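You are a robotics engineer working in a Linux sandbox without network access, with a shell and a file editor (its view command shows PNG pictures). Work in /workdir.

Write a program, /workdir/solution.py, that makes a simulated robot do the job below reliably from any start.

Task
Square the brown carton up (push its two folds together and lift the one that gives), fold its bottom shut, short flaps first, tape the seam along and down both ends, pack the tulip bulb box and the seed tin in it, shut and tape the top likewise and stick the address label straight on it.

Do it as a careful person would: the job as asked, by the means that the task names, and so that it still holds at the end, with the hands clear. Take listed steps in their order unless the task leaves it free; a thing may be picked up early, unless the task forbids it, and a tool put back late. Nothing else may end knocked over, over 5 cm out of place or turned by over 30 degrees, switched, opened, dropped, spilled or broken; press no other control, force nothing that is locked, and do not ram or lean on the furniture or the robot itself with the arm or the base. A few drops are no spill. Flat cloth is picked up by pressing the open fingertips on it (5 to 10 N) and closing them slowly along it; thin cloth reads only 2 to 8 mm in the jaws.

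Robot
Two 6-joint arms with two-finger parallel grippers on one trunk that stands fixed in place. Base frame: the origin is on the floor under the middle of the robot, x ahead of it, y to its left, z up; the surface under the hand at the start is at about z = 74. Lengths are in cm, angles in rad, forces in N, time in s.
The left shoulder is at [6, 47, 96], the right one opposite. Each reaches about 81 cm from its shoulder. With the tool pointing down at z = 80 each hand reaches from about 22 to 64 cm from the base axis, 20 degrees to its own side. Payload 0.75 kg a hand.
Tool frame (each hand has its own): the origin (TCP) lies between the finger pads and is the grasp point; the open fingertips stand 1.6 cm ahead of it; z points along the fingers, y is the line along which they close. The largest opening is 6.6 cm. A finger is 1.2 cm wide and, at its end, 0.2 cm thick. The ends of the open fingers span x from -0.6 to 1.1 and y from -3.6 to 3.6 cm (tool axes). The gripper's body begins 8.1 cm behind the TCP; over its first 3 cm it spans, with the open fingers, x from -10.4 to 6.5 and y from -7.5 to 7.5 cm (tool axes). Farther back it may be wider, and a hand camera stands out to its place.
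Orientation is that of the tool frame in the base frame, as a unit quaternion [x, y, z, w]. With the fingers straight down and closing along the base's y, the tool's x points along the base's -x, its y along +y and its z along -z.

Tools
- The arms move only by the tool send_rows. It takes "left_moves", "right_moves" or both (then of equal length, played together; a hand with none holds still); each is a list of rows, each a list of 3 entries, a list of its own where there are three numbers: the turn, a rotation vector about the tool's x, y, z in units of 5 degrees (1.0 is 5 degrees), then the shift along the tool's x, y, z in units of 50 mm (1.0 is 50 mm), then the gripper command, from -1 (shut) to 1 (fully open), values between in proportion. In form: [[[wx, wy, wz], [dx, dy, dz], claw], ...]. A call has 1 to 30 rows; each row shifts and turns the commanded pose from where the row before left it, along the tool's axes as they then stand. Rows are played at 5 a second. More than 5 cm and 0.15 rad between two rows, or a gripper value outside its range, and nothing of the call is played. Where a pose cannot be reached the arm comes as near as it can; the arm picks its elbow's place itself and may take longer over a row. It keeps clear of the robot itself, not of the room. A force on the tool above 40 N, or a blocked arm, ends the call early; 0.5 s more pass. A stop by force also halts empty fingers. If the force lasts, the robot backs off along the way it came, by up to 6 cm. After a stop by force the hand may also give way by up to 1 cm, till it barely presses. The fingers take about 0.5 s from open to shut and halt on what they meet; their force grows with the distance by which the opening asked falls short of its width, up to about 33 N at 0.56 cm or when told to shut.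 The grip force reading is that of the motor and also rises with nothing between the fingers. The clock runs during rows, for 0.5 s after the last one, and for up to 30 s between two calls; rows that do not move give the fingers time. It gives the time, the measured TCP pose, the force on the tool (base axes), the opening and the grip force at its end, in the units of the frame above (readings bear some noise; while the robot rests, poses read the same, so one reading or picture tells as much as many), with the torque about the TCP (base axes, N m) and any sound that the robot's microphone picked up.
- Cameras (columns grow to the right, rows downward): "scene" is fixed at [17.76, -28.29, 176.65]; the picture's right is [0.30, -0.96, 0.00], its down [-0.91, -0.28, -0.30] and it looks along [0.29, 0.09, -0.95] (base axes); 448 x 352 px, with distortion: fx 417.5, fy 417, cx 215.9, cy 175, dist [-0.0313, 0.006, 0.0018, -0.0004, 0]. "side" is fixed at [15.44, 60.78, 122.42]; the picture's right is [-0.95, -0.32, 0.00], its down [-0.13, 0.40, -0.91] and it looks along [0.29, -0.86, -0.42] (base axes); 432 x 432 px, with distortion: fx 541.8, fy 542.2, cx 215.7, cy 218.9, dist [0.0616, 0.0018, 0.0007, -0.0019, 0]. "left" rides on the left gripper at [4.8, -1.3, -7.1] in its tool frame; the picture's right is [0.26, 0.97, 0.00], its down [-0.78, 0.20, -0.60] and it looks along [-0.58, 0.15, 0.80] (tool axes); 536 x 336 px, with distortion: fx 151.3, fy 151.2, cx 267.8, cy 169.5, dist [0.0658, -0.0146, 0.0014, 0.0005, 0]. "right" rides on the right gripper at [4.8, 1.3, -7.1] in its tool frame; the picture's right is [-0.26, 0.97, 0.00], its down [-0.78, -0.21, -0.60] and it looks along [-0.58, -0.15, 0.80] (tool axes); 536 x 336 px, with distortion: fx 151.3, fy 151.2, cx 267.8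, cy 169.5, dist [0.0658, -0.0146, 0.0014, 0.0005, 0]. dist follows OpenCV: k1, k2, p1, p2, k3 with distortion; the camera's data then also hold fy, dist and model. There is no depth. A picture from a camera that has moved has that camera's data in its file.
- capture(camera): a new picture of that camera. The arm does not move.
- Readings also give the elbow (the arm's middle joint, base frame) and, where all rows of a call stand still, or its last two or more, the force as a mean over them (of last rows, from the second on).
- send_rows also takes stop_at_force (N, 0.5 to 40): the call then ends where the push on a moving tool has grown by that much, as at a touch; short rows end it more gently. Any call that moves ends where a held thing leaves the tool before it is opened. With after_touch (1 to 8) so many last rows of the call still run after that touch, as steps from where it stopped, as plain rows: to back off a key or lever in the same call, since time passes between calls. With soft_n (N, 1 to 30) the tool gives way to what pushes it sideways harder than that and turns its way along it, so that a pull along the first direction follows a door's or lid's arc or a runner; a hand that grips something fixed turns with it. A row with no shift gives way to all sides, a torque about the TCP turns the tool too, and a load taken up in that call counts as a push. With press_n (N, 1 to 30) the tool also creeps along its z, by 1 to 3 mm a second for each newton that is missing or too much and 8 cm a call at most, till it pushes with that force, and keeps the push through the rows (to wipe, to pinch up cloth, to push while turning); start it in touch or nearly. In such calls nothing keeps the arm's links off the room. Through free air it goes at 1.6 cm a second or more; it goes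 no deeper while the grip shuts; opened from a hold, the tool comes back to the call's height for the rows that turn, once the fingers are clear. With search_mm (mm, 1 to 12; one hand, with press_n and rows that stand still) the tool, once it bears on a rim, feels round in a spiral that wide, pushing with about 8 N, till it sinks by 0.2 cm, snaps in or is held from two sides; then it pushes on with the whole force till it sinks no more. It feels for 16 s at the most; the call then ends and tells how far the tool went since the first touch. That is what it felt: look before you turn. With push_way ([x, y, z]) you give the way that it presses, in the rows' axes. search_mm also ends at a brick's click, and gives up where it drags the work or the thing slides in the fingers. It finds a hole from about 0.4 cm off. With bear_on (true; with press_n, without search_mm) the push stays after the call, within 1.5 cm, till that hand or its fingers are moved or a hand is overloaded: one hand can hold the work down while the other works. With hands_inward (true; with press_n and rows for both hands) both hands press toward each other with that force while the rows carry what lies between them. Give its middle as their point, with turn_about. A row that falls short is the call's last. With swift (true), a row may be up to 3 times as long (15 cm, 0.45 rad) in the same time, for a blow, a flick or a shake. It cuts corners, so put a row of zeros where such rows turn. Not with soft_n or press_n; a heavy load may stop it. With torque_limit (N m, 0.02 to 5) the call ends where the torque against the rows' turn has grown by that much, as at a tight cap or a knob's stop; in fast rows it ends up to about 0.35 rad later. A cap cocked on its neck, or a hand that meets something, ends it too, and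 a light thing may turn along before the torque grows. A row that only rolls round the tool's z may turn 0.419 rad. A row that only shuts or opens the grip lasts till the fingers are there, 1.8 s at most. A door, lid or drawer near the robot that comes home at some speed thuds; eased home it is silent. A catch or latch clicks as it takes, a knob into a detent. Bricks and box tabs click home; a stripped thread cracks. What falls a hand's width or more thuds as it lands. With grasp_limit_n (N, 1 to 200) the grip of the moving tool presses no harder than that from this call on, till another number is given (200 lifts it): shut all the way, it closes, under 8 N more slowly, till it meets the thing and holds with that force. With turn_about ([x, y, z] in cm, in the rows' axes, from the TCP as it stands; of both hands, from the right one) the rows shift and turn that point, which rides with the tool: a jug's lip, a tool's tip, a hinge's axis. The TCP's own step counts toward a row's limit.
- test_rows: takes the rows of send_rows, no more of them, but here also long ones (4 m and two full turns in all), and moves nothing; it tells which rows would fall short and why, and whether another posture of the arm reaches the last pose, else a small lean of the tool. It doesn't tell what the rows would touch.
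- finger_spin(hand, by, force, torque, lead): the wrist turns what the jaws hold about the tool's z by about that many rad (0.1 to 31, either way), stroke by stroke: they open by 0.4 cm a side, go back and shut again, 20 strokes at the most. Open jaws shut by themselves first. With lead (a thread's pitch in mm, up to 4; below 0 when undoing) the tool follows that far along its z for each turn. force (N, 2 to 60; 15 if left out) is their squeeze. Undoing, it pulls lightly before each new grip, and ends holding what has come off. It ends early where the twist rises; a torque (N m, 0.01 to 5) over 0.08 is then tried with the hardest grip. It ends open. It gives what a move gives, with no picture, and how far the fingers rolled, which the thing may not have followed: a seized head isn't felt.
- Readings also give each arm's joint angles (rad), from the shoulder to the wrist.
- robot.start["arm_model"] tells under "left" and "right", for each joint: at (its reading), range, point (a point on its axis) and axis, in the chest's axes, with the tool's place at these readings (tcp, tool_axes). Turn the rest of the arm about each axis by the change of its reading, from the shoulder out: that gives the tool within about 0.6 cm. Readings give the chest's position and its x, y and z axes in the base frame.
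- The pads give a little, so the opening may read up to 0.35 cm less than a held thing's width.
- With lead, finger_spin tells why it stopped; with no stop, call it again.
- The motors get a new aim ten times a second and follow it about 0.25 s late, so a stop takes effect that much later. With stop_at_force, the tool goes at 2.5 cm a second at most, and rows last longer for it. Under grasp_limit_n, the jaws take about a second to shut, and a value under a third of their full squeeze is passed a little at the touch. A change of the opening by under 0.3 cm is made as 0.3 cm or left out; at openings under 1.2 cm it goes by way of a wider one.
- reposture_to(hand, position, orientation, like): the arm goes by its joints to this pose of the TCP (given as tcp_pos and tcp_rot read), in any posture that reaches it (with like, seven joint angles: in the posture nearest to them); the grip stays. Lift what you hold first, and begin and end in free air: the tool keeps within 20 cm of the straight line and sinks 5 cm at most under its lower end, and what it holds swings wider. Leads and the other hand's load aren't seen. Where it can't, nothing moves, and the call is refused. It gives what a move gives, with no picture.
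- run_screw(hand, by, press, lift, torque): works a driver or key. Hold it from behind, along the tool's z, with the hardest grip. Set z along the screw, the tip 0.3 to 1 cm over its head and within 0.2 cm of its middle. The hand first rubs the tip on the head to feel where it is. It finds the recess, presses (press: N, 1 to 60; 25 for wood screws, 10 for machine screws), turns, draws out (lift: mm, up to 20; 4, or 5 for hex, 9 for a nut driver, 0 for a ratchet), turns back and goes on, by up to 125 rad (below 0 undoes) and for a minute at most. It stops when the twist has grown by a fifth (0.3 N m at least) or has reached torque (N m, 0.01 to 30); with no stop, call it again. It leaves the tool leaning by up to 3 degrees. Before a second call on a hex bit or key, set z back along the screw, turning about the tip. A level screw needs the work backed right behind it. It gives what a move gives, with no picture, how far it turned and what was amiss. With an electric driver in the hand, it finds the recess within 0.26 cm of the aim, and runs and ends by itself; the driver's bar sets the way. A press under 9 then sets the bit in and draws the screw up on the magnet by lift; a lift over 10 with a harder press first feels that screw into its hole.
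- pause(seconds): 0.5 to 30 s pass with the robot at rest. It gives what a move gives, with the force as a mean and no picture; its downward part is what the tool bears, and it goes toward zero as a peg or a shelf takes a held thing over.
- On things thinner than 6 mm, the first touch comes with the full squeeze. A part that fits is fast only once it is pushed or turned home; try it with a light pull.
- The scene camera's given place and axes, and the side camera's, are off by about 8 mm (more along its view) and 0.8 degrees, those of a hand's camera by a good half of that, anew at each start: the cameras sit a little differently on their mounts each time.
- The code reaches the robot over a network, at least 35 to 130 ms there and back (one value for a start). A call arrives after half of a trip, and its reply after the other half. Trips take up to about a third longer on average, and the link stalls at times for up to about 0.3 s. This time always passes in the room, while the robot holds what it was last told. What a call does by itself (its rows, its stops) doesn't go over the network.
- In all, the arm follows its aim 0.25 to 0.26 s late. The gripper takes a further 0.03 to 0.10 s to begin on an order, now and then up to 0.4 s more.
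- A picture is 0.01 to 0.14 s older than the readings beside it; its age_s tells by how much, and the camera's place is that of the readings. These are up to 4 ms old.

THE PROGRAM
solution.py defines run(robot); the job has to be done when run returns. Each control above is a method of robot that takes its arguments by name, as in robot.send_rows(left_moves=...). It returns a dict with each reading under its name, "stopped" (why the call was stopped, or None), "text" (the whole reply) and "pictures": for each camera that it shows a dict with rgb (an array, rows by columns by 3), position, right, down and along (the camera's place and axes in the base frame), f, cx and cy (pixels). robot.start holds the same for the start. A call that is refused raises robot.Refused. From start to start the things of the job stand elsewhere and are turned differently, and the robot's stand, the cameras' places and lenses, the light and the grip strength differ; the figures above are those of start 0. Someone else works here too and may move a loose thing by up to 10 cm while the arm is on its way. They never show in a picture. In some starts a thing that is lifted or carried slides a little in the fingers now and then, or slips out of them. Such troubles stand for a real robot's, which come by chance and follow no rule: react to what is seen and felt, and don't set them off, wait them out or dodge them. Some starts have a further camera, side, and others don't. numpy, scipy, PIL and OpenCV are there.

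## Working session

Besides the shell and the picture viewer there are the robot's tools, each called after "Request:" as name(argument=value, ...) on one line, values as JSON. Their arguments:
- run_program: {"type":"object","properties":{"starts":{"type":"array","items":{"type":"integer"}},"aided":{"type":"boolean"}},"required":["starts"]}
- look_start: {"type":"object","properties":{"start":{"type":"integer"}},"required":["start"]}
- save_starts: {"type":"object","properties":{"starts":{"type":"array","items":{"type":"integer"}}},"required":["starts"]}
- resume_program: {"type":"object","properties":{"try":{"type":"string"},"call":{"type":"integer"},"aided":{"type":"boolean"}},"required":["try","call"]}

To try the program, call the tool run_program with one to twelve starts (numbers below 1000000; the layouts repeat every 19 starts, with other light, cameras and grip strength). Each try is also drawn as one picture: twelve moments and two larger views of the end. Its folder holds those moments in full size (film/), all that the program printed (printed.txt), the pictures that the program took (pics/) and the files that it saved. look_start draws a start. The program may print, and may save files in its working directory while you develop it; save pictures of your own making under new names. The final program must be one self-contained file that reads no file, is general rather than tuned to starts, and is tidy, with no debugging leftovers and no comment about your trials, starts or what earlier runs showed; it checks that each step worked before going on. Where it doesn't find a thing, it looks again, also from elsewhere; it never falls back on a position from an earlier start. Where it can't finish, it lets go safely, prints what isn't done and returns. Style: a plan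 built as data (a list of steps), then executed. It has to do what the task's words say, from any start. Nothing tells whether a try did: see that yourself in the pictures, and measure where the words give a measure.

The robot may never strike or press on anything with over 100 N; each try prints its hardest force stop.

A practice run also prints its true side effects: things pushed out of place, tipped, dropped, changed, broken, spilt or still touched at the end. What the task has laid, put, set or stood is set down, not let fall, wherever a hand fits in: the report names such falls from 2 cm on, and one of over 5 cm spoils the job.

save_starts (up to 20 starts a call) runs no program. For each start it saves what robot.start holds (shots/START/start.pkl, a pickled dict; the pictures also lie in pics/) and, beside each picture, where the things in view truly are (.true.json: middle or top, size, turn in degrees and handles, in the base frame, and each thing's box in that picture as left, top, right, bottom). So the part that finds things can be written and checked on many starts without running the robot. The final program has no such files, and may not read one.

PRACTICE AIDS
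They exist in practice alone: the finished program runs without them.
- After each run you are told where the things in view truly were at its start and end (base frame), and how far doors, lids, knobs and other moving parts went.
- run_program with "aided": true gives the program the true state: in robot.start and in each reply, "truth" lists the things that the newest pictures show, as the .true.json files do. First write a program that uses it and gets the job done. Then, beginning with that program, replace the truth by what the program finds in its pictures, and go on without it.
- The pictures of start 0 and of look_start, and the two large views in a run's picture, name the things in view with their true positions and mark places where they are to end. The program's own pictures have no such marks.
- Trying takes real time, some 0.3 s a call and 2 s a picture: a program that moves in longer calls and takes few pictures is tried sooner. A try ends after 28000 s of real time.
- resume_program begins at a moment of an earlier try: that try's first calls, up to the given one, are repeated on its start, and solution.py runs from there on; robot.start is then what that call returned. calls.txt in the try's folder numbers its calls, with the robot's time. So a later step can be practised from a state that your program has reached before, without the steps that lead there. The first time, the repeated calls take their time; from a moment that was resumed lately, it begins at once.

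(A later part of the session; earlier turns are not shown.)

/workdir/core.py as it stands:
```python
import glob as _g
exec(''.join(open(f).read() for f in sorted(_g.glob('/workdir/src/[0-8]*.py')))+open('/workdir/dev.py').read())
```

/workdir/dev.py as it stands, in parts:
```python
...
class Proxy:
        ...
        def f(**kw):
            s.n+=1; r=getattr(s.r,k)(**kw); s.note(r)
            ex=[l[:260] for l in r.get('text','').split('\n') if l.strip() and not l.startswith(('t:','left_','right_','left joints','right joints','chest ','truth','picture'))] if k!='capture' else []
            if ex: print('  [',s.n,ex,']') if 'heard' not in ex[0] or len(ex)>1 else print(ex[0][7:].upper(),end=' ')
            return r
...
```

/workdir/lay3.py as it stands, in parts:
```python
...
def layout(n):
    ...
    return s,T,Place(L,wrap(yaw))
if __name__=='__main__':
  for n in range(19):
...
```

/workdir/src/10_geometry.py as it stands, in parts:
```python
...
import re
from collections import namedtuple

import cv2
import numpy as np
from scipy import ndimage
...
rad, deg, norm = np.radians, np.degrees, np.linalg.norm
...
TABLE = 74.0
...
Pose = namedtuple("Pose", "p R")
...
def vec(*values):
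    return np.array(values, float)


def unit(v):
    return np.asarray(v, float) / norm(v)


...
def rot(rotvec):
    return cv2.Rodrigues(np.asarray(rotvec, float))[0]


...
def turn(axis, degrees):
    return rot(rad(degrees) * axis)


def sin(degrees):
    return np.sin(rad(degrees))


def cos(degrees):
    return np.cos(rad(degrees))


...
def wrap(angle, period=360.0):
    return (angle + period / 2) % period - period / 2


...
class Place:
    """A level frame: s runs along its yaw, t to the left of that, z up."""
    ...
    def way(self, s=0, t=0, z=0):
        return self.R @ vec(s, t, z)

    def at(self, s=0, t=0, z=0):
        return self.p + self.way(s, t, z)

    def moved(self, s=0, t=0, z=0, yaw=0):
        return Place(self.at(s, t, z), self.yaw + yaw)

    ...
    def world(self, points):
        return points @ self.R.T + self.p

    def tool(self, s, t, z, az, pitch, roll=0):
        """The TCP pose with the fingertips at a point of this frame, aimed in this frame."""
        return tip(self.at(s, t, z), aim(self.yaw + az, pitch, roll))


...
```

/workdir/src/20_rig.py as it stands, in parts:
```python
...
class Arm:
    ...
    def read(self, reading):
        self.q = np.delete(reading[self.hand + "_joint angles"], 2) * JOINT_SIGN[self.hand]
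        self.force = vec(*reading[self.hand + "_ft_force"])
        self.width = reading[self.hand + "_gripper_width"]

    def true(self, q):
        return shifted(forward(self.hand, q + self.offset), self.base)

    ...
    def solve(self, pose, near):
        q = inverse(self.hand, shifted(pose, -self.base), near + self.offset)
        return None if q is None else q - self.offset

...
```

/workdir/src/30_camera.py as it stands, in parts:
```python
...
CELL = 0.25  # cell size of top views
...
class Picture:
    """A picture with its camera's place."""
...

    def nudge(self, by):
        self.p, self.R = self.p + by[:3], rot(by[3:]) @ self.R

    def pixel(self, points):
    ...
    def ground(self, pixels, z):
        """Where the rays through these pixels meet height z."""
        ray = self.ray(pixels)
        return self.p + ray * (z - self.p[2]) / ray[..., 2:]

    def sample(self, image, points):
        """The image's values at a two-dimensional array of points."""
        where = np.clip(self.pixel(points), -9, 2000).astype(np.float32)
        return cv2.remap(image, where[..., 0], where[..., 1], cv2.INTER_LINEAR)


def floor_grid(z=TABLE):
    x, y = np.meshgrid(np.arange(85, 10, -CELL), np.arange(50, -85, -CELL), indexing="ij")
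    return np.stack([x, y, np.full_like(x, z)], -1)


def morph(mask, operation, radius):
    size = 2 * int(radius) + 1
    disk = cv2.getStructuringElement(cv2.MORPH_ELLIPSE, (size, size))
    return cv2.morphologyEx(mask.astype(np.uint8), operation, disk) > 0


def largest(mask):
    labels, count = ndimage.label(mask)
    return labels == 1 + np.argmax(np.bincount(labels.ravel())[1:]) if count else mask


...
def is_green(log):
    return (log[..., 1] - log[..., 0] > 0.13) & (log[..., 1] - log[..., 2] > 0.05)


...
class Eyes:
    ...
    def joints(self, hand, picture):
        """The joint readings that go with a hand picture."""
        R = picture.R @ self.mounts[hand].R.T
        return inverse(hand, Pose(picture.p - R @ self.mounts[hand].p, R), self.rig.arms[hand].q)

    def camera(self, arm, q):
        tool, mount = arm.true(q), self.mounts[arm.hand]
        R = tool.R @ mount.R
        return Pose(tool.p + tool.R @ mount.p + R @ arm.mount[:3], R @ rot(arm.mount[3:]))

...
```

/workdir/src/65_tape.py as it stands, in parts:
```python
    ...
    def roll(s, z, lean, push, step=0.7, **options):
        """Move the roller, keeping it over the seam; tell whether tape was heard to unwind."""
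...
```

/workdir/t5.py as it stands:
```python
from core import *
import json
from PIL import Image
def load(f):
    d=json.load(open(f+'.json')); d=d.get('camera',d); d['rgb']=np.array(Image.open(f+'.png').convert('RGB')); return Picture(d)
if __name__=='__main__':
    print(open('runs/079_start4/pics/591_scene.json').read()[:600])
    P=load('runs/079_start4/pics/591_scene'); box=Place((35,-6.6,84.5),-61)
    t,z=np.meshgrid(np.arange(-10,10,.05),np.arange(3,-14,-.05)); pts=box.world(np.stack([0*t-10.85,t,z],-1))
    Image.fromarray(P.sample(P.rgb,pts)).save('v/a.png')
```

View /workdir/v/a.png

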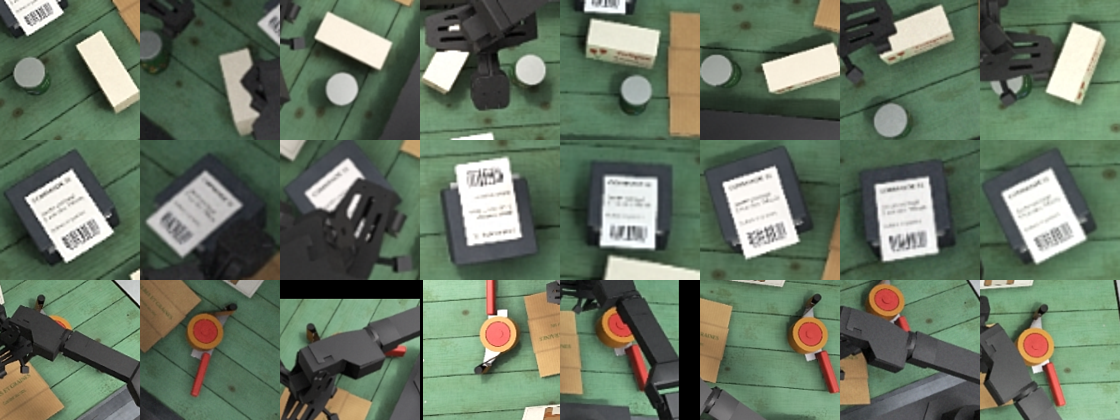

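```bash
cd /workdir && cat > t6.py <<'E'
from lay3 import *
import collections
S=collections.defaultdict(list)
for n in range(19):
    s,T,L=layout(n)
    for cam in s['pictures']:
        P=Picture(s['pictures'][cam]); lg=np.log(P.rgb.astype(np.float32)+12); g=is_green(lg); ref=np.median(lg[g],0)
        if g.mean()<0.05: continue
        S['table '+('scene' if cam=='scene' else 'other')].append([ref[0]-ref[1],ref[1]-ref[2],ref.mean()])
        if cam!='scene': continue
        def add(k,p):
            u=P.pixel(vec(*p)).round().astype(int)
            if 2<u[0]<lg.shape[1]-3 and 2<u[1]<lg.shape[0]-3:
                c=np.median(lg[u[1]-1:u[1]+2,u[0]-1:u[0]+2].reshape(-1,3),0); S[k if c.mean()-ref.mean()>-0.25 or k in('feeder','hub','handle') else 'arm'].append([c[0]-c[1],c[1]-c[2],c.mean()-ref.mean()])
        add('card',L.at(8,2,.8)); add('card',L.at(30,-8,.8)); add('tulip',vec(*T['tulip bulb box']['centre'])+3.5*Z); add('tin',vec(*T['seed tin']['centre'])+3.75*Z)
        lb=Place(T['address label']['centre'],T['address label']['yaw']+90); add('label',lb.at(0,0)); add('feeder',lb.at(7,0))
        if 'red tape gun' in T: g=T['red tape gun']; G=Place(g['handles'][0],g['yaw']); add('handle',G.at(0,0,1.7)); add('hub',G.at(12.4,4,2.8)); add('roll',G.at(12.4,7.2,2.6))
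for k,v in S.items(): v=np.array(v); print(k,len(v),'R-G',np.percentile(v[:,0],(0,15,50,85,100)),'G-B',np.percentile(v[:,1],(0,15,50,85,100)),'L',np.percentile(v[:,2],(0,15,50,85,100)))
E
python3 t6.py
```

```text
table scene 19 R-G [-0.29 -0.28 -0.27 -0.25 -0.23] G-B [0.22 0.24 0.25 0.27 0.29] L [4.46 4.52 4.64 4.77 4.86]
card 36 R-G [-0.01  0.18  0.21  0.24  0.27] G-B [-0.04  0.35  0.36  0.39  0.42] L [-0.14  0.16  0.35  0.45  0.52]
tulip 16 R-G [0.   0.01 0.03 0.04 0.07] G-B [0.02 0.06 0.08 0.09 0.12] L [0.71 0.76 0.82 0.91 0.99]
arm 14 R-G [-0.5  -0.03  0.    0.03  0.08] G-B [-0.04  0.    0.02  0.04  0.52] L [-1.5  -0.68 -0.5  -0.38 -0.29]
label 18 R-G [-0.02 -0.    0.01  0.02  0.04] G-B [-0.02  0.    0.01  0.03  0.05] L [0.61 0.73 0.84 0.95 1.03]
feeder 19 R-G [-0.3  -0.14 -0.05  0.    0.03] G-B [-0.08 -0.08 -0.04  0.05  0.27] L [-0.71 -0.46 -0.3  -0.23  0.72]
handle 7 R-G [-0.27 -0.25  0.    0.52  0.77] G-B [-0.01 -0.    0.16  0.24  0.25] L [-0.31 -0.24  0.19  0.27  0.29]
hub 7 R-G [0.   0.01 0.85 0.93 1.03] G-B [0.   0.   0.06 0.07 0.11] L [-1.05 -0.41  0.02  0.15  0.17]
roll 4 R-G [0.45 0.62 0.85 0.91 0.93] G-B [0.06 0.07 0.11 0.42 0.66] L [0.09 0.1  0.13 0.18 0.21]
table other 57 R-G [-0.33 -0.3  -0.28 -0.25 -0.22] G-B [0.2  0.23 0.25 0.28 0.32] L [4.4  4.55 4.67 4.78 5.02]
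tin 14 R-G [-0.06 -0.05 -0.03 -0.    0.  ] G-B [0.   0.02 0.03 0.04 0.08] L [0.21 0.34 0.46 0.63 0.74]
```

```bash
cd /workdir && python3 - <<'E'
s=open('src/30_camera.py').read()
s=s.replace('''    def nudge(self, by):''','''    @cached_property
    def shades(self):
        """For each kind of surface, how much each pixel looks like it, from -1 to 1."""
        green = is_green(self.log)
        log = self.log - (np.median(self.log[green], 0) if green.mean() > 0.01 else vec(4.55, 4.82, 4.57))
        warm, yellow, light = log[..., 0] - log[..., 1] - 0.27, log[..., 1] - log[..., 2] + 0.25, log.mean(-1)

        def shade(*terms):
            return np.clip(np.min(terms, 0), -1, 1).astype(np.float32)

        return {"card": shade((warm + 0.02) / 0.15, (yellow - 0.18) / 0.12),
                "lit card": shade((light - 0.05) / 0.3, (warm + 0.02) / 0.15),
                "pale": shade((warm + 0.13) / 0.1, (0.16 - warm) / 0.08, (0.21 - yellow) / 0.1, (light - 0.05) / 0.25),
                "vivid": shade((warm - 0.4) / 0.15),
                "grey": shade((warm + 0.16) / 0.06, (0.12 - warm) / 0.06, (0.13 - yellow) / 0.06, (0.05 - light) / 0.15)}

    def nudge(self, by):''')
s=s.replace('''def floor_grid(z=TABLE):
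    x, y = np.meshgrid(np.arange(85, 10, -CELL), np.arange(50, -85, -CELL), indexing="ij")''','''def floor_grid(z=TABLE, cell=CELL):
    x, y = np.meshgrid(np.arange(85, 10, -cell), np.arange(50, -85, -cell), indexing="ij")''')
open('src/30_camera.py','w').write(s)
s=open('src/10_geometry.py').read()
s=s.replace("from collections import namedtuple\n","from collections import namedtuple\nfrom functools import cached_property\nfrom itertools import product\n")
open('src/10_geometry.py','w').write(s)
E
cat > src/35_fit.py <<'E'


# ---------------------------------------------------------------- fitting shapes to pictures
# A shape is a list of convex parts, each given by the shade that it shows and by its corners.

def cuboid(s, t, z):
    return vec(*product(*map(np.atleast_1d, (s, t, z))))


def drum(s, t, z, radius):
    return np.vstack([cuboid(s + radius * cos(angle), t + radius * sin(angle), z) for angle in range(0, 360, 15)])


def search(picture, shape, z, yaws, avoid=()):
    """The place where a top view is most like the shape, away from the blocks to avoid."""
    cell = 0.5
    half = int(max(norm(corners[:, :2], axis=1).max() for _, corners in shape) / cell) + 5
    views = [picture.sample(picture.shades[shade], floor_grid(z + corners[:, 2].max(), cell)) for shade, corners in shape]
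    grid, found = floor_grid(z, cell), []
    barred = sum((block.distance(grid, level=True) < 0 for block in avoid), 0)
    for yaw in yaws:
        likeness = -9.0 * barred
        for (_, corners), view in zip(shape, views):
            inside = np.zeros((2 * half + 1,) * 2, np.uint8)
            outline = half - (corners @ turn(Z, yaw).T)[:, 1::-1] / cell
            cv2.fillConvexPoly(inside, cv2.convexHull(outline.round().astype(np.int32)), 1)
            ring = morph(inside, cv2.MORPH_DILATE, 4) & (inside == 0)
            likeness = likeness + cv2.filter2D(view, -1, inside / inside.sum() - ring / ring.sum())
        found.append((likeness.max(), Place(grid.reshape(-1, 3)[likeness.argmax()], yaw)))
    return max(found, key=lambda f: f[0])[1]


def rim(picture, corners):
    """Weights of the corners that give points round a part's silhouette, and the outward way at each."""
    local = (corners - picture.p) @ picture.R
    hull = cv2.convexHull((local[:, :2] / np.maximum(local[:, 2:], 0.1)).astype(np.float32), returnPoints=False)[:, 0]
    weights, sides, pick = [], [], np.eye(len(corners))
    for a, b in zip(hull, np.roll(hull, -1)):
        across = np.cross(corners[b] - corners[a], unit(corners[a] - picture.p))
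        count = int(norm(across) / 0.7 + 0.6)
        weights += [pick[a] + (i + 0.5) / count * (pick[b] - pick[a]) for i in range(count)]
        sides += [corners[b] - corners[a]] * count
    points = np.reshape(weights, (-1, len(corners))) @ corners
    along = picture.pixel(points + 0.01 * np.reshape(sides, (-1, 3))) - picture.pixel(points)
    return np.reshape(weights, (-1, len(corners))), along[:, ::-1] * (1, -1) / norm(along, axis=1, keepdims=True).clip(1e-9)


def edges(picture, model, x, steps, reach):
    """How far (cm) the pictured edges lie outside the model's, where they show, and how that changes with x."""
    variants = [model(x + step) for step in np.diag(steps)]
    offsets, slopes, shown, hidden = [], [], [], []
    for i, (shade, corners) in enumerate(model(x)):
        weights, outward = rim(picture, corners)
        pixels = picture.pixel(weights @ corners)
        scale = norm(picture.pixel(weights @ corners + 0.1 * picture.R[:, 0]) - pixels, axis=1).clip(1e-3) / 0.1
        line = pixels[:, None] + np.linspace(-reach, reach, 15)[:, None] * (outward * scale[:, None])[:, None]
        profile, grey = (cv2.remap(picture.shades[kind], *np.moveaxis(line.clip(-9, 2000).astype(np.float32), -1, 0),
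                                   cv2.INTER_LINEAR, borderValue=np.nan) for kind in (shade, "grey"))
        inner, outer = np.nan_to_num(profile[:, :2].mean(1)), np.nan_to_num(profile[:, -2:].mean(1))
        hidden.append(np.isnan(profile).any(1) | (grey[:, -2:].mean(1) > 0) & (shade != "pale"))
        shown.append((inner - outer > 0.9) & ~hidden[-1])
        offsets.append(reach * (2 * np.nan_to_num(profile.mean(1)) - inner - outer) / np.maximum(inner - outer, 0.1))
        slopes.append(np.column_stack([((picture.pixel(weights @ variant[i][1]) - pixels) * outward).sum(1) / scale
                                       for variant in variants]))
    return [np.concatenate(part) for part in (offsets, slopes, shown, hidden)]


def fit(pictures, model, start, spread, reaches=(2.4, 2.4, 1.5, 1.5, 0.9, 0.9, 0.7)):
    """The numbers x that make model(x) match the pictures, and the share of its open edges that then do."""
    spread, change = vec(*spread), np.zeros(len(start))
    for reach in reaches:
        found = [edges(picture, model, start + change * spread, 0.02 * spread, reach) for picture in pictures]
        offset, slope, shown, hidden = map(np.concatenate, zip(*found))
        slope, step = slope / 0.02, 0 * change
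        for _ in range(3):
            weight = shown / ((0.25 * reach) ** 2 + (offset - slope @ step) ** 2) / 3
            step = np.linalg.solve((slope.T * weight) @ slope + np.eye(len(step)), (slope.T * weight) @ offset - change)
        change = change + step
    matched = shown & (np.abs(offset - slope @ step) < 0.3)
    return start + change * spread, matched.sum() / max((~hidden).sum(), 0.5 * len(hidden))


def locate(pictures, shape, guess, extras=(), spread=(3, 3, 10)):
    """Fit a shape that stands level near a place; extras are further numbers that the shape takes."""
    def model(x):
        place = Place((*x[:2], guess.p[2]), x[2])
        return [(shade, place.world(corners)) for shade, corners in shape(*x[3:])]

    x, match = fit(pictures, model, vec(*guess.p[:2], guess.yaw, *extras), spread)
    return Place((*x[:2], guess.p[2]), x[2]), x[3:], match
E
cat > src/40_things.py <<'E'


# ---------------------------------------------------------------- the things' measures and shapes

CARD, FLAP = 0.35, 7.5
LONG, WIDE, HIGH = 10.68, 7.68, 5.15  # from the carton's middle to its walls' and long flaps' creases
FLAT = 2 * (LONG + WIDE)  # from fold to fold of the flat carton
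ON_FLAPS, ON_BOTTOM = TABLE + 2 * HIGH + FLAP - 0.05, TABLE + 2 * HIGH + 0.1  # heights of the upper creases
ROLLER, ROLLER_RADIUS = vec(23.45, -3.27, 0), 1.25  # in the gun's frame, from the handle's middle
NOSE, GUN_LEVEL = 24.0, TABLE + 2.9
GUN_HEFT = vec(45, 4, 0)
PINCH = 0.6  # how far ahead of the TCP a handle pivots
LABEL, LABEL_LEVEL = (11.4, 7.6), TABLE + 7.5

Item = namedtuple("Item", "name length width height oblong weight tilt")
TULIPS = Item("tulip bulb box", 13.0, 5.2, 7.0, True, 1.5, 5)
TIN = Item("seed tin", 5.5, 5.5, 7.5, False, 1.0, 0)


def both_ways(half):
    return -half, half


def tube_shape(angle):
    """The lying carton, from its left fold, with its side walls raised by angle."""
    s, z = 2 * WIDE * cos(angle), 2 * WIDE * abs(sin(angle))
    ends, width = vec(-0.1, 2 * LONG + 0.1), both_ways(HIGH + FLAP - 0.1)
    return [("card", np.vstack([cuboid(ends, width, (0, CARD)), cuboid(ends + s, width, z + 1.5 * CARD)]))]


def item_shape(item):
    if item.oblong:
        return [("pale", cuboid(both_ways(item.length / 2), both_ways(item.width / 2), (0, item.height)))]
    return [("pale", drum(0, 0, item.height, item.width / 2))]


def label_shape():
    return [("pale", cuboid(both_ways(LABEL[0] / 2), both_ways(LABEL[1] / 2), 0))]


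def gun_shape():
    return [("vivid", cuboid((-6, 6), (-1.2, 1.2), (-1.7, 1.7))), ("vivid", drum(12.4, 2.5, (-2.4, 2.4), 5.5))]


class Block:
    """A level box that stands for a thing in the way."""

    def __init__(self, place, s, t, z):
        low, high = vec(s, t, z).T
        self.place, self.half = place.moved(*(low + high) / 2), (high - low) / 2

    def distance(self, points, level=False):
        return (np.abs(self.place.local(points)) - self.half)[..., :2 if level else 3].max(-1)
E
cat > t7.py <<'E'
from lay3 import *
from PIL import Image,ImageDraw
import time
def draw(P,items,k=2):
    im=Image.fromarray(P.rgb).resize((P.rgb.shape[1]*k,P.rgb.shape[0]*k),Image.BICUBIC); d=ImageDraw.Draw(im)
    for parts in items:
        for _,c in parts:
            w,_=rim(P,c)
            for u in P.pixel(w@c): d.point(tuple((u+0.5)*k),fill=(0,255,255))
    return im
put=lambda pl,sh:[(s,pl.world(c)) for s,c in sh]
if __name__=='__main__':
  for n in range(19):
    s,T,L=layout(n); P=Picture(s['pictures']['scene']); t0=time.time(); out=[]
    def rep(k,pl,m,tp,ty,per): out.append(f"{k} {m:.2f} {(pl.p-tp)[:2].round(1)} {wrap(pl.yaw-ty,per):.0f}")
    pl,x,m=locate([P],tube_shape,search(P,tube_shape(2),TABLE,range(-140,-39,5)),(2,),(3,3,10,0.5)); rep('flat',pl,m,L.p,L.yaw,360)
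    sh=label_shape()+[('grey',cuboid((6.2,8.5),(-6,6),0)),('grey',cuboid((-3,8),(4.3,6),0)),('grey',cuboid((-3,8),(-6,-4.3),0))]
    lb,x,m=locate([P],label_shape,search(P,sh,LABEL_LEVEL,range(-180,180,10))); t=T['address label']; rep('lab',lb,m,vec(*t['centre']),t['yaw']+90,360); av=[Block(lb,(-7,9),(-7,7),(-9,1))]
    for it in (TULIPS,TIN):
        pl,x,m=locate([P],lambda:item_shape(it),search(P,item_shape(it),TABLE,range(0,180,10) if it.oblong else [0],av)); t=T[it.name]; rep(it.name[:3],pl,m,vec(*t['centre']),t['yaw'] if it.oblong else pl.yaw,180); av.append(Block(pl,(-8,8),(-4,4),(0,7)))
    pl,x,m=locate([P],gun_shape,search(P,gun_shape(),GUN_LEVEL,range(-180,180,10)))
    if 'red tape gun' in T: t=T['red tape gun']; rep('gun',pl,m,vec(*t['handles'][0]),t['yaw'],360)
    else: out.append(f'gun {m:.2f} yaw {pl.yaw:.0f}')
    print(n,' | '.join(out))
  print(time.time()-t0)
E
python3 t7.py
```

```text
0 flat 0.87 [0.3 0.6] -1 | lab 0.98 [0.5 0.7] -1 | tul 0.98 [0.5 0.9] -1 | see 0.29 [ 22.6 -64.1] 0 | gun 0.41 [0.8 0.9] 6
1 flat 0.78 [-0.3  0.1] -0 | lab 0.96 [-0.5  0.5] 0 | tul 1.00 [-0.6  0.1] 1 | see 1.00 [-0.8  0.4] 0 | gun 0.00 [-19.  -18.1] 130
2 flat 0.79 [-0.9  0.4] -0 | lab 0.85 [-0.6  0.6] -0 | tul 0.84 [-0.8  0.7] -1 | see 0.42 [ 22.6 -57.8] 0 | gun 0.40 yaw 2
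3 flat 0.80 [-1.5  1.7] -1 | lab 0.73 [-1.8  1.6] -1 | tul 0.63 [-1.8  1.9] -1 | see 1.00 [-1.8  1.7] 0 | gun 0.54 yaw 15
4 flat 0.74 [-0.8 -0.4] 1 | lab 0.55 [-0.5 -0. ] 0 | tul 0.45 [ 38.3 -54.6] 5 | see 0.50 [ 35.9 -55.1] 0 | gun 0.36 yaw 31
5 flat 0.91 [-0.6  0.7] -0 | lab 0.96 [-0.6  1. ] -1 | tul 0.98 [-0.6  1.1] -1 | see 0.42 [ 30.1 -64. ] 0 | gun 0.41 [-0.6  1.8] 8
6 flat 0.72 [-0.5  2.1] -0 | lab 0.60 [-0.2  2.2] 1 | tul 0.95 [-0.4  2.4] -0 | see 1.00 [-0.3  2.3] 0 | gun 0.32 [-0.1  2.6] 10
7 flat 0.84 [ 0.6 -0.9] 0 | lab 0.40 [ 0.6 -0.7] -1 | tul 1.00 [ 0.7 -0.8] 0 | see 1.00 [ 0.7 -0.7] 0 | gun 0.00 yaw 30
8 flat 0.63 [-1.4 -0.2] 0 | lab 0.94 [-1.4 -0.3] -0 | tul 0.53 [ 40.7 -12.2] 37 | see 1.00 [-1.4 -0.3] 0 | gun 0.27 yaw 6
9 flat 0.77 [1.4 2. ] -1 | lab 0.21 [1.7 2.2] 1 | tul 0.75 [1.6 2.3] -1 | see 0.46 [ 31.4 -52.9] 0 | gun 0.52 yaw 12
10 flat 0.65 [2.9 2.2] -1 | lab 0.51 [3.4 2.7] 1 | tul 1.00 [2.4 2.7] -1 | see 0.92 [2.4 2.6] 0 | gun 0.35 yaw 19
11 flat 0.78 [-0.   0.2] -0 | lab 0.98 [-0.2  0.3] -0 | tul 0.90 [0.  0.3] -1 | see 1.00 [0.1 0.5] 0 | gun 0.59 [0.7 1.3] -0
12 flat 0.71 [-0.3  1.2] -0 | lab 0.96 [-0.2  1.4] -0 | tul 0.98 [-0.1  1.5] -1 | see 1.00 [-0.1  1.2] 0 | gun 0.32 yaw 26
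13 flat 0.77 [2.6 0.3] 2 | lab 0.45 [-22.  -76.7] 129 | tul 0.72 [2.4 0.1] 1 | see 1.00 [2.1 0.3] 0 | gun 0.51 yaw 11
14 flat 0.78 [-1.6  1.1] 1 | lab 0.89 [-2.   1.4] 0 | tul 0.45 [-27.2 -68.9] 22 | see 0.96 [-1.9  1. ] 0 | gun 0.00 yaw -50
15 flat 0.85 [-1.1  0.9] -1 | lab 0.96 [-0.8  0.9] -0 | tul 0.74 [-0.8  1.1] -1 | see 1.00 [-0.7  1.3] 0 | gun 0.46 yaw 1
16 flat 0.75 [0.7 1.1] -0 | lab 0.81 [0.9 0.6] -0 | tul 0.55 [0.8 0.3] 1 | see 1.00 [0.7 0.6] 0 | gun 0.39 [ 1.1 -0.1] 0
17 flat 0.67 [0.  0.2] -1 | lab 0.55 [-2.5 -1.7] 1 | tul 0.84 [-0.2 -0.1] -2 | see 1.00 [-0.1  0.2] 0 | gun 0.48 yaw 8
18 flat 0.85 [0.4 0.4] -1 | lab 0.71 [0.3 0.4] -0 | tul 0.86 [0.6 0.5] -0 | see 0.42 [ 30.6 -58.2] 0 | gun 0.00 [ -2.6 -31.4] 150
0.6817400455474854
```

```bash
cd /workdir && ls src && cat > t8.py <<'E'
from t7 import *
tiles=[]
for n in (3,8,12,5,9):
    s,T,L=layout(n); P=Picture(s['pictures']['scene'])
    pl,x,m=locate([P],gun_shape,search(P,gun_shape(),GUN_LEVEL,range(-180,180,10)))
    im=draw(P,[put(pl,gun_shape())],3); c=P.pixel(pl.at(8))*3; tiles.append(np.array(im.crop((c[0]-115,c[1]-160,c[0]+115,c[1]+160))))
Image.fromarray(np.hstack(tiles)).save('v/a.png')
E
python3 t8.py
```

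```text
10_geometry.py
20_rig.py
30_camera.py
35_fit.py
40_things.py
60_close.py
65_tape.py
70_pack.py
75_label.py
80_job.py
```

View /workdir/v/a.png

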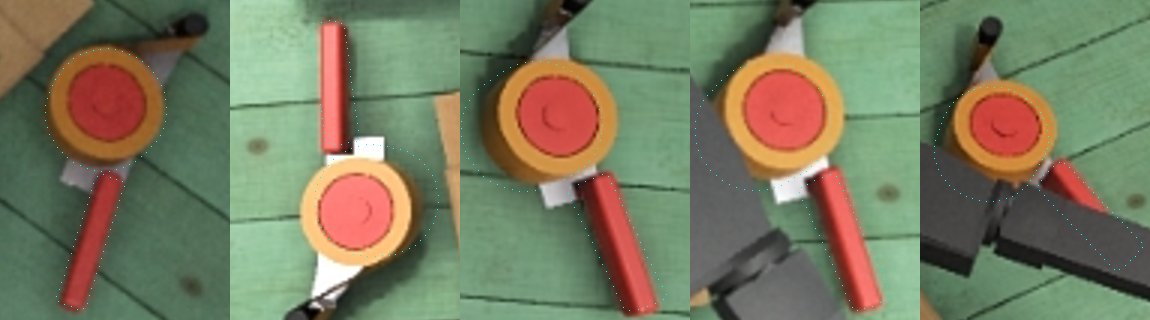

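```bash
cd /workdir && cat > t9.py <<'E'
from t7 import *
from t5 import load
def col(P):
    g=is_green(P.log); l=P.log-np.median(P.log[g],0); return np.stack([l[...,0]-l[...,1]-.27,l[...,1]-l[...,2]+.25,l.mean(-1)],-1)
for n in (3,8,12,5,9):
    s,T,L=layout(n); P=Picture(s['pictures']['scene']); C=col(P); hub=largest(morph(C[...,0]>0.6,cv2.MORPH_OPEN,4)); ring=morph(hub,cv2.MORPH_DILATE,4)&~morph(hub,cv2.MORPH_DILATE,2)
    hd=morph(C[...,0]>0.45,cv2.MORPH_OPEN,2)&~morph(hub,cv2.MORPH_DILATE,9); card=largest(morph(P.shades['card']>0.5,cv2.MORPH_OPEN,5))
    u=np.argwhere(hub)[:,::-1]; g=P.ground(u,79.4)
    print(n,'roll',np.median(C[ring],0),'hub',np.median(C[hub],0),'r',(2*g.std(0)[:2]).round(2),'handle',np.percentile(C[hd],20,0),'card',np.percentile(C[card].sum(-1)-C[card][:,2],(50,99)))
P=load('runs/079_start4/pics/591_scene'); C=col(P); box=Place((35,-6.6,84.5),-61)
print(P.sample(C,box.world(vec([[9,0,0],[9,4,0],[9,-4,0],[0,-4,0],[-10.9,0,-4],[-10.9,-5,-4]]))))
E
python3 t9.py
```

```text
3 roll [0.42 0.76 0.14] hub [ 1.04  0.12 -0.06] r [3.81 3.86] handle [ 0.76  0.07 -0.11] card [0.6  0.66]
8 roll [0.23 0.37 0.46] hub [0.65 0.05 0.29] r [2.96 3.24] handle [ 0.51  0.05 -0.42] card [0.55 0.63]
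12 roll [0.34 0.7  0.22] hub [0.91 0.08 0.04] r [3.69 3.67] handle [ 0.73  0.07 -0.67] card [0.59 0.63]
5 roll [0.29 0.63 0.29] hub [0.85 0.07 0.09] r [3.7  3.68] handle [ 0.66  0.06 -0.58] card [0.54 0.63]
9 roll [0.35 0.7  0.24] hub [0.97 0.1  0.03] r [3.77 3.71] handle [ 0.71  0.07 -0.68] card [0.57 0.69]
[[[ 0.39  0.68  0.18]
  [ 0.2   0.36  0.36]
  [ 0.19  0.38  0.36]
  [ 0.19  0.37  0.36]
  [ 0.16  0.51 -0.51]
  [ 0.15  0.32 -0.73]]]
```

```bash
cd /workdir && python3 - <<'E'
s=open('src/30_camera.py').read()
s=s.replace('''"vivid": shade((warm - 0.4) / 0.15),''','''"red": shade((warm - 0.35) / 0.2, (0.36 - yellow) / 0.2),''')
open('src/30_camera.py','w').write(s)
s=open('src/40_things.py').read()
s=s.replace('''    return [("vivid", cuboid((-6, 6), (-1.2, 1.2), (-1.7, 1.7))), ("vivid", drum(12.4, 2.5, (-2.4, 2.4), 5.5))]''','''    return [("red", cuboid((-6, 6), (-1.2, 1.2), (-1.7, 1.7))), ("red", drum(12.4, 2.5, 2.5, 3.8)),
            ("card", drum(12.4, 2.5, (-2.4, 2.4), 5.5))]''')
open('src/40_things.py','w').write(s)
E
sed -i 's/search(P,gun_shape(),/search(P,gun_shape()[:2],/' t7.py t8.py; python3 t7.py | sed 's/flat.*| gun/gun/' | tr '\n' ';'; python3 t8.py
```

```text
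0 gun 0.69 [0.7 0.9] -1;1 gun 0.00 [-19.5 -17.6] 120;2 gun 0.69 yaw -2;3 gun 0.78 yaw 17;4 gun 0.74 yaw 25;5 gun 0.73 [-0.4  2. ] -1;6 gun 0.75 [-0.2  3.3] -1;7 gun 0.00 yaw -60;8 gun 0.77 yaw 0;9 gun 0.76 yaw 4;10 gun 0.77 yaw 10;11 gun 0.88 [0.5 1.4] 1;12 gun 0.73 yaw 18;13 gun 0.85 yaw 13;14 gun 0.15 yaw 46;15 gun 0.78 yaw -8;16 gun 0.17 [ 1.1 -0. ] -178;17 gun 0.67 yaw 10;18 gun 0.00 [ -4.1 -30.9] 140;0.7245361804962158;
```

View /workdir/v/a.png

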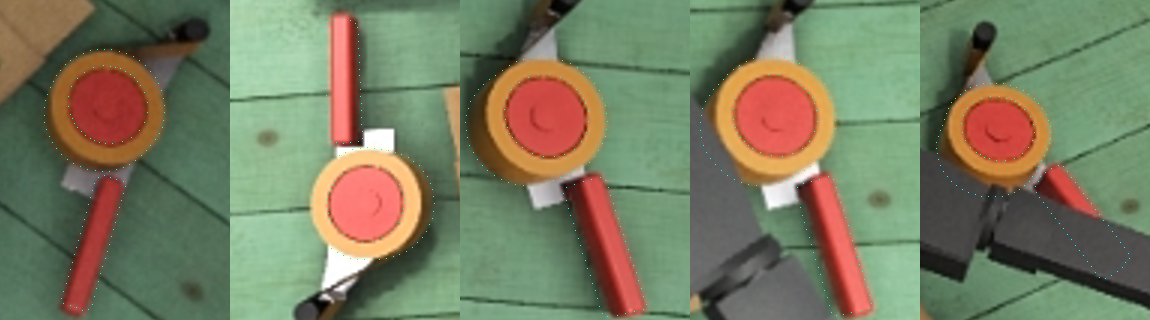

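```bash
cd /workdir && python3 - <<'E'
s=open('src/40_things.py').read()
s=s.replace('''def item_shape(item):''','''def box_shape(level, shear=0, near=0, far=0, left=0, right=0, *sway):
    """The standing carton, from the middle of its upper creases, with its flaps bent in by these angles."""
    def walls(z):
        return cuboid(both_ways(LONG + CARD / 2), both_ways(WIDE + CARD / 2), z)

    def flap(out, half, reach, z, angle):
        crease = np.outer(both_ways(half), np.cross(Z, out)) + (reach + CARD / 2) * out + z * Z
        return np.vstack([crease, crease + FLAP * (cos(angle) * Z - sin(angle) * out)])

    parts = [walls((-2 * HIGH, 0))]
    if level == ON_FLAPS:
        parts.append(np.vstack([walls(-2 * HIGH), walls(TABLE - level) + (*sway, 0)]))
    if near < 80:
        parts += [flap(-Y, LONG - 0.2, WIDE, 0, near), flap(Y, LONG - 0.2, WIDE, 0, far)]
    if left < 30:
        parts += [flap(-X, WIDE - 0.3, LONG, -0.4, left), flap(X, WIDE - 0.3, LONG, -0.4, right)]
    parts = [("card", part) for part in parts] + [("lit card", walls(CARD / 2))] * int(near >= 80)
    return [(shade, part + np.outer(part[:, 1] * sin(shear), X)) for shade, part in parts]


def item_shape(item):''')
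open('src/40_things.py','w').write(s)
E
cat > t10.py <<'E'
from t7 import *
from t5 import load
import glob,io,zlib,core,sys
class U(pickle.Unpickler):
    def persistent_load(s,n): return getattr(core,n)
def getck(f): return U(io.BytesIO(zlib.decompress(open(f,'rb').read()))).load()
if __name__=='__main__':
  job=getck('runs/080_start4/ck_shut.bin'); tiles=[]
  for run,k,level,fl,tr in (('042',2,ON_FLAPS,(0,0,0,0),(38.2,-13.3,-64)),('042',-1,ON_FLAPS,(0,0,53,53),(38.2,-13.4,-63)),('073',-1,ON_FLAPS,(90,)*4,(38,-13.4,-61)),('073',0,ON_FLAPS,(90,)*4,(38.1,-13.4,-61)),('078',0,ON_BOTTOM,(0,)*4,(35.37,-6.47,-61)),('080',-1,ON_BOTTOM,(90,)*4,(35,-6.6,-61))):
    F=sorted(glob.glob(f'runs/{run}_start4/pics/*_scene.png')); F=[f for f in F if '000_' not in f]; P=load(F[k][:-4]); P.nudge(job.eyes.scene_error)
    sh=lambda *x:box_shape(level,*x)
    pl,x,m=locate([P],sh,Place((tr[0]+1,tr[1]-1,level),tr[2]+4),(0,*fl,0,0),(2,2,8,4,3,3,3,3,.4,.4))
    print(run,F[k][-13:],(pl.p[:2]-tr[:2]).round(2),round(pl.yaw-tr[2],1),x.round(1),round(m,2))
    im=draw(P,[put(pl,sh(*x))],2); c=P.pixel(pl.p)*2; tiles.append(np.array(im.crop((int(c[0])-100,int(c[1])-110,int(c[0])+100,int(c[1])+110))))
  Image.fromarray(np.hstack(tiles)).save('v/a.png')
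E
python3 t10.py
```

```text
042 156_scene.png [-0.06 -0.27] -0.3 [ 6.7  2.   1.4  2.7  1.7 -0.  -0.1] 0.46
042 168_scene.png [-0.14 -0.04] -0.4 [ 2.8 -2.1 -1.2 53.  53.   0.2  0. ] 0.49
073 328_scene.png [-0.08 -0.17] -0.5 [ 1.4 90.  90.  90.  90.   0.2  0. ] 0.72
073 302_scene.png [-0.17 -0.14] -0.4 [ 1.7 90.  90.  90.  90.   0.2  0. ] 0.72
078 360_scene.png [ 0.04 -0.15] -1.4 [-1.5 -2.  -1.4 -0.7  1.5  0.   0. ] 0.43
080 559_scene.png [ 0.06 -0.23] -0.4 [-1. 90. 90. 90. 90.  0.  0.] 0.88
```

View /workdir/v/a.png

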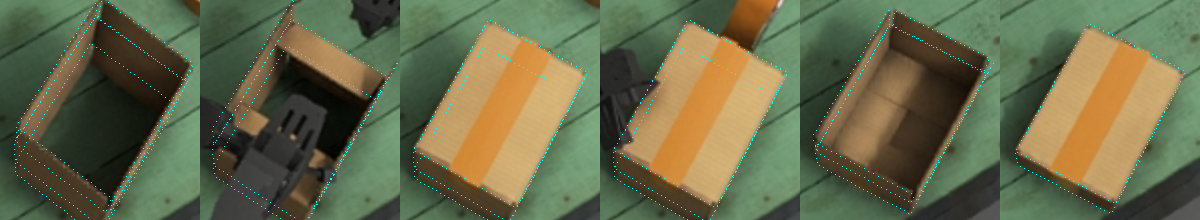

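```bash
cd /workdir && cat > t11.py <<'E'
from t10 import *
def held_pose(x):
    R=turn(Y,x[0]-90)@rot(rad(vec(x[4],0,x[5]))); return Pose(R@x[1:4],R)
job=getck('runs/080_start4/ck_shut.bin'); eyes=job.eyes; tiles=[]
import re
for run in ('079','080','073'):
  F=sorted(glob.glob(f'runs/{run}_start4/pics/*_right.png')); F=[f for f in F if '000_' not in f][:2 if run!='073' else 1]
  print(re.findall(r'held \[.*',open(f'runs/{run}_start4/printed.txt').read()))
  for f in F:
    P=load(f[:-4]); arm=job.rig.right; q=eyes.joints('right',P); P.p,P.R=eyes.camera(arm,q); tool=arm.true(q)
    def model(x):
        h=held_pose(x); return [(s,(c@h.R.T+h.p)@tool.R.T+tool.p) for s,c in gun_shape()]
    res=[fit([P],model,vec(a,0,0,0.9,0,0),(10,1.5,0.2,0.7,2,1.5)) for a in (30,45,60)]
    x,m=max(res,key=lambda r:r[1]); h=held_pose(x); print(run,h.p.round(2),deg(np.arctan2(h.R[0,0],h.R[2,0])).round(1),x.round(1),[(r[0][0].round(),round(r[1],2)) for r in res])
    tiles.append(np.array(draw(P,[model(x)],1))[60:300,130:370])
Image.fromarray(np.hstack(tiles)).save('v/a.png')
E
python3 t11.py
```

```text
['held [-0.84  0.09  0.89] 46.0', 'held [-0.42  0.14  0.7 ] 46.5']
079 [-0.41 -0.05  1.07] 47.3 [47.4  0.4 -0.   1.1  1.2  0.4] [(np.float64(46.0), np.float64(0.52)), (np.float64(47.0), np.float64(0.6)), (np.float64(52.0), np.float64(0.6))]
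079 [-0.89 -0.02  0.52] 56.7 [56.7 -0.5 -0.   0.9  1.2 -0.3] [(np.float64(36.0), np.float64(0.35)), (np.float64(51.0), np.float64(0.46)), (np.float64(57.0), np.float64(0.48))]
['held [-0.63  0.12  0.77] 37.4', 'held [-0.73  0.17  0.14] 38.8']
080 [-0.71 -0.01  0.75] 45.3 [45.3  0.   0.   1.   1.2  0.7] [(np.float64(40.0), np.float64(0.46)), (np.float64(44.0), np.float64(0.48)), (np.float64(45.0), np.float64(0.5))]
080 [-1.03 -0.09  0.71] 44.9 [44.9 -0.2 -0.1  1.2  1.   0.6] [(np.float64(41.0), np.float64(0.49)), (np.float64(45.0), np.float64(0.52)), (np.float64(48.0), np.float64(0.5))]
['held [-0.6   0.14  0.46] 42.8']
073 [-1.   -0.04  0.33] 52.1 [52.1 -0.6 -0.   0.9  1.5  0. ] [(np.float64(43.0), np.float64(0.49)), (np.float64(46.0), np.float64(0.54)), (np.float64(52.0), np.float64(0.55))]
```

View /workdir/v/a.png

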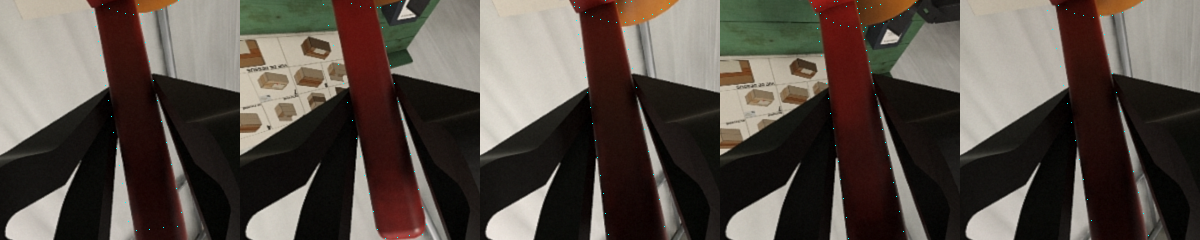

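```bash
cd /workdir && ls runs/073_start4/pics runs/071_start4/pics | tr '\n' ' ' | sed 's/[0-9]*_[a-z]*.json//g' | cut -c1-900; python3 -c "
from PIL import Image; import glob
F=sorted(glob.glob('runs/079_start4/pics/*_right.png'))[:2]+sorted(glob.glob('runs/080_start4/pics/*_right.png'))[:2]
im=Image.new('RGB',(1072,400))
for i,f in enumerate(F): im.paste(Image.open(f).crop((0,0,536,200)),(536*(i%2),200*(i//2)))
im.save('v/a.png')"
```

```text
runs/071_start4/pics:  236_scene.png  244_right.png  247_right.png  259_scene.png  260_side.png  266_scene.png  267_side.png  278_scene.png  279_side.png  284_scene.png  285_side.png  289_right.png  290_side.png  292_right.png  293_side.png  297_right.png  298_side.png  299_scene.png  300_side.png  runs/073_start4/pics:  247_right.png  249_right.png  255_right.png  257_right.png  259_right.png  262_right.png  264_right.png  266_right.png  268_right.png  270_right.png  279_right.png  282_right.png  284_right.png  286_right.png  288_right.png  290_right.png  292_right.png  294_right.png  296_right.png  299_right.png  301_right.png  302_scene.png  303_side.png  305_right.png  307_right.png  310_scene.png  311_side.png  315_right.png  316_side.png  318_right.png  319_side.png  323_scene.png  325_left.png  328_scene.png  329_side.png 
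```

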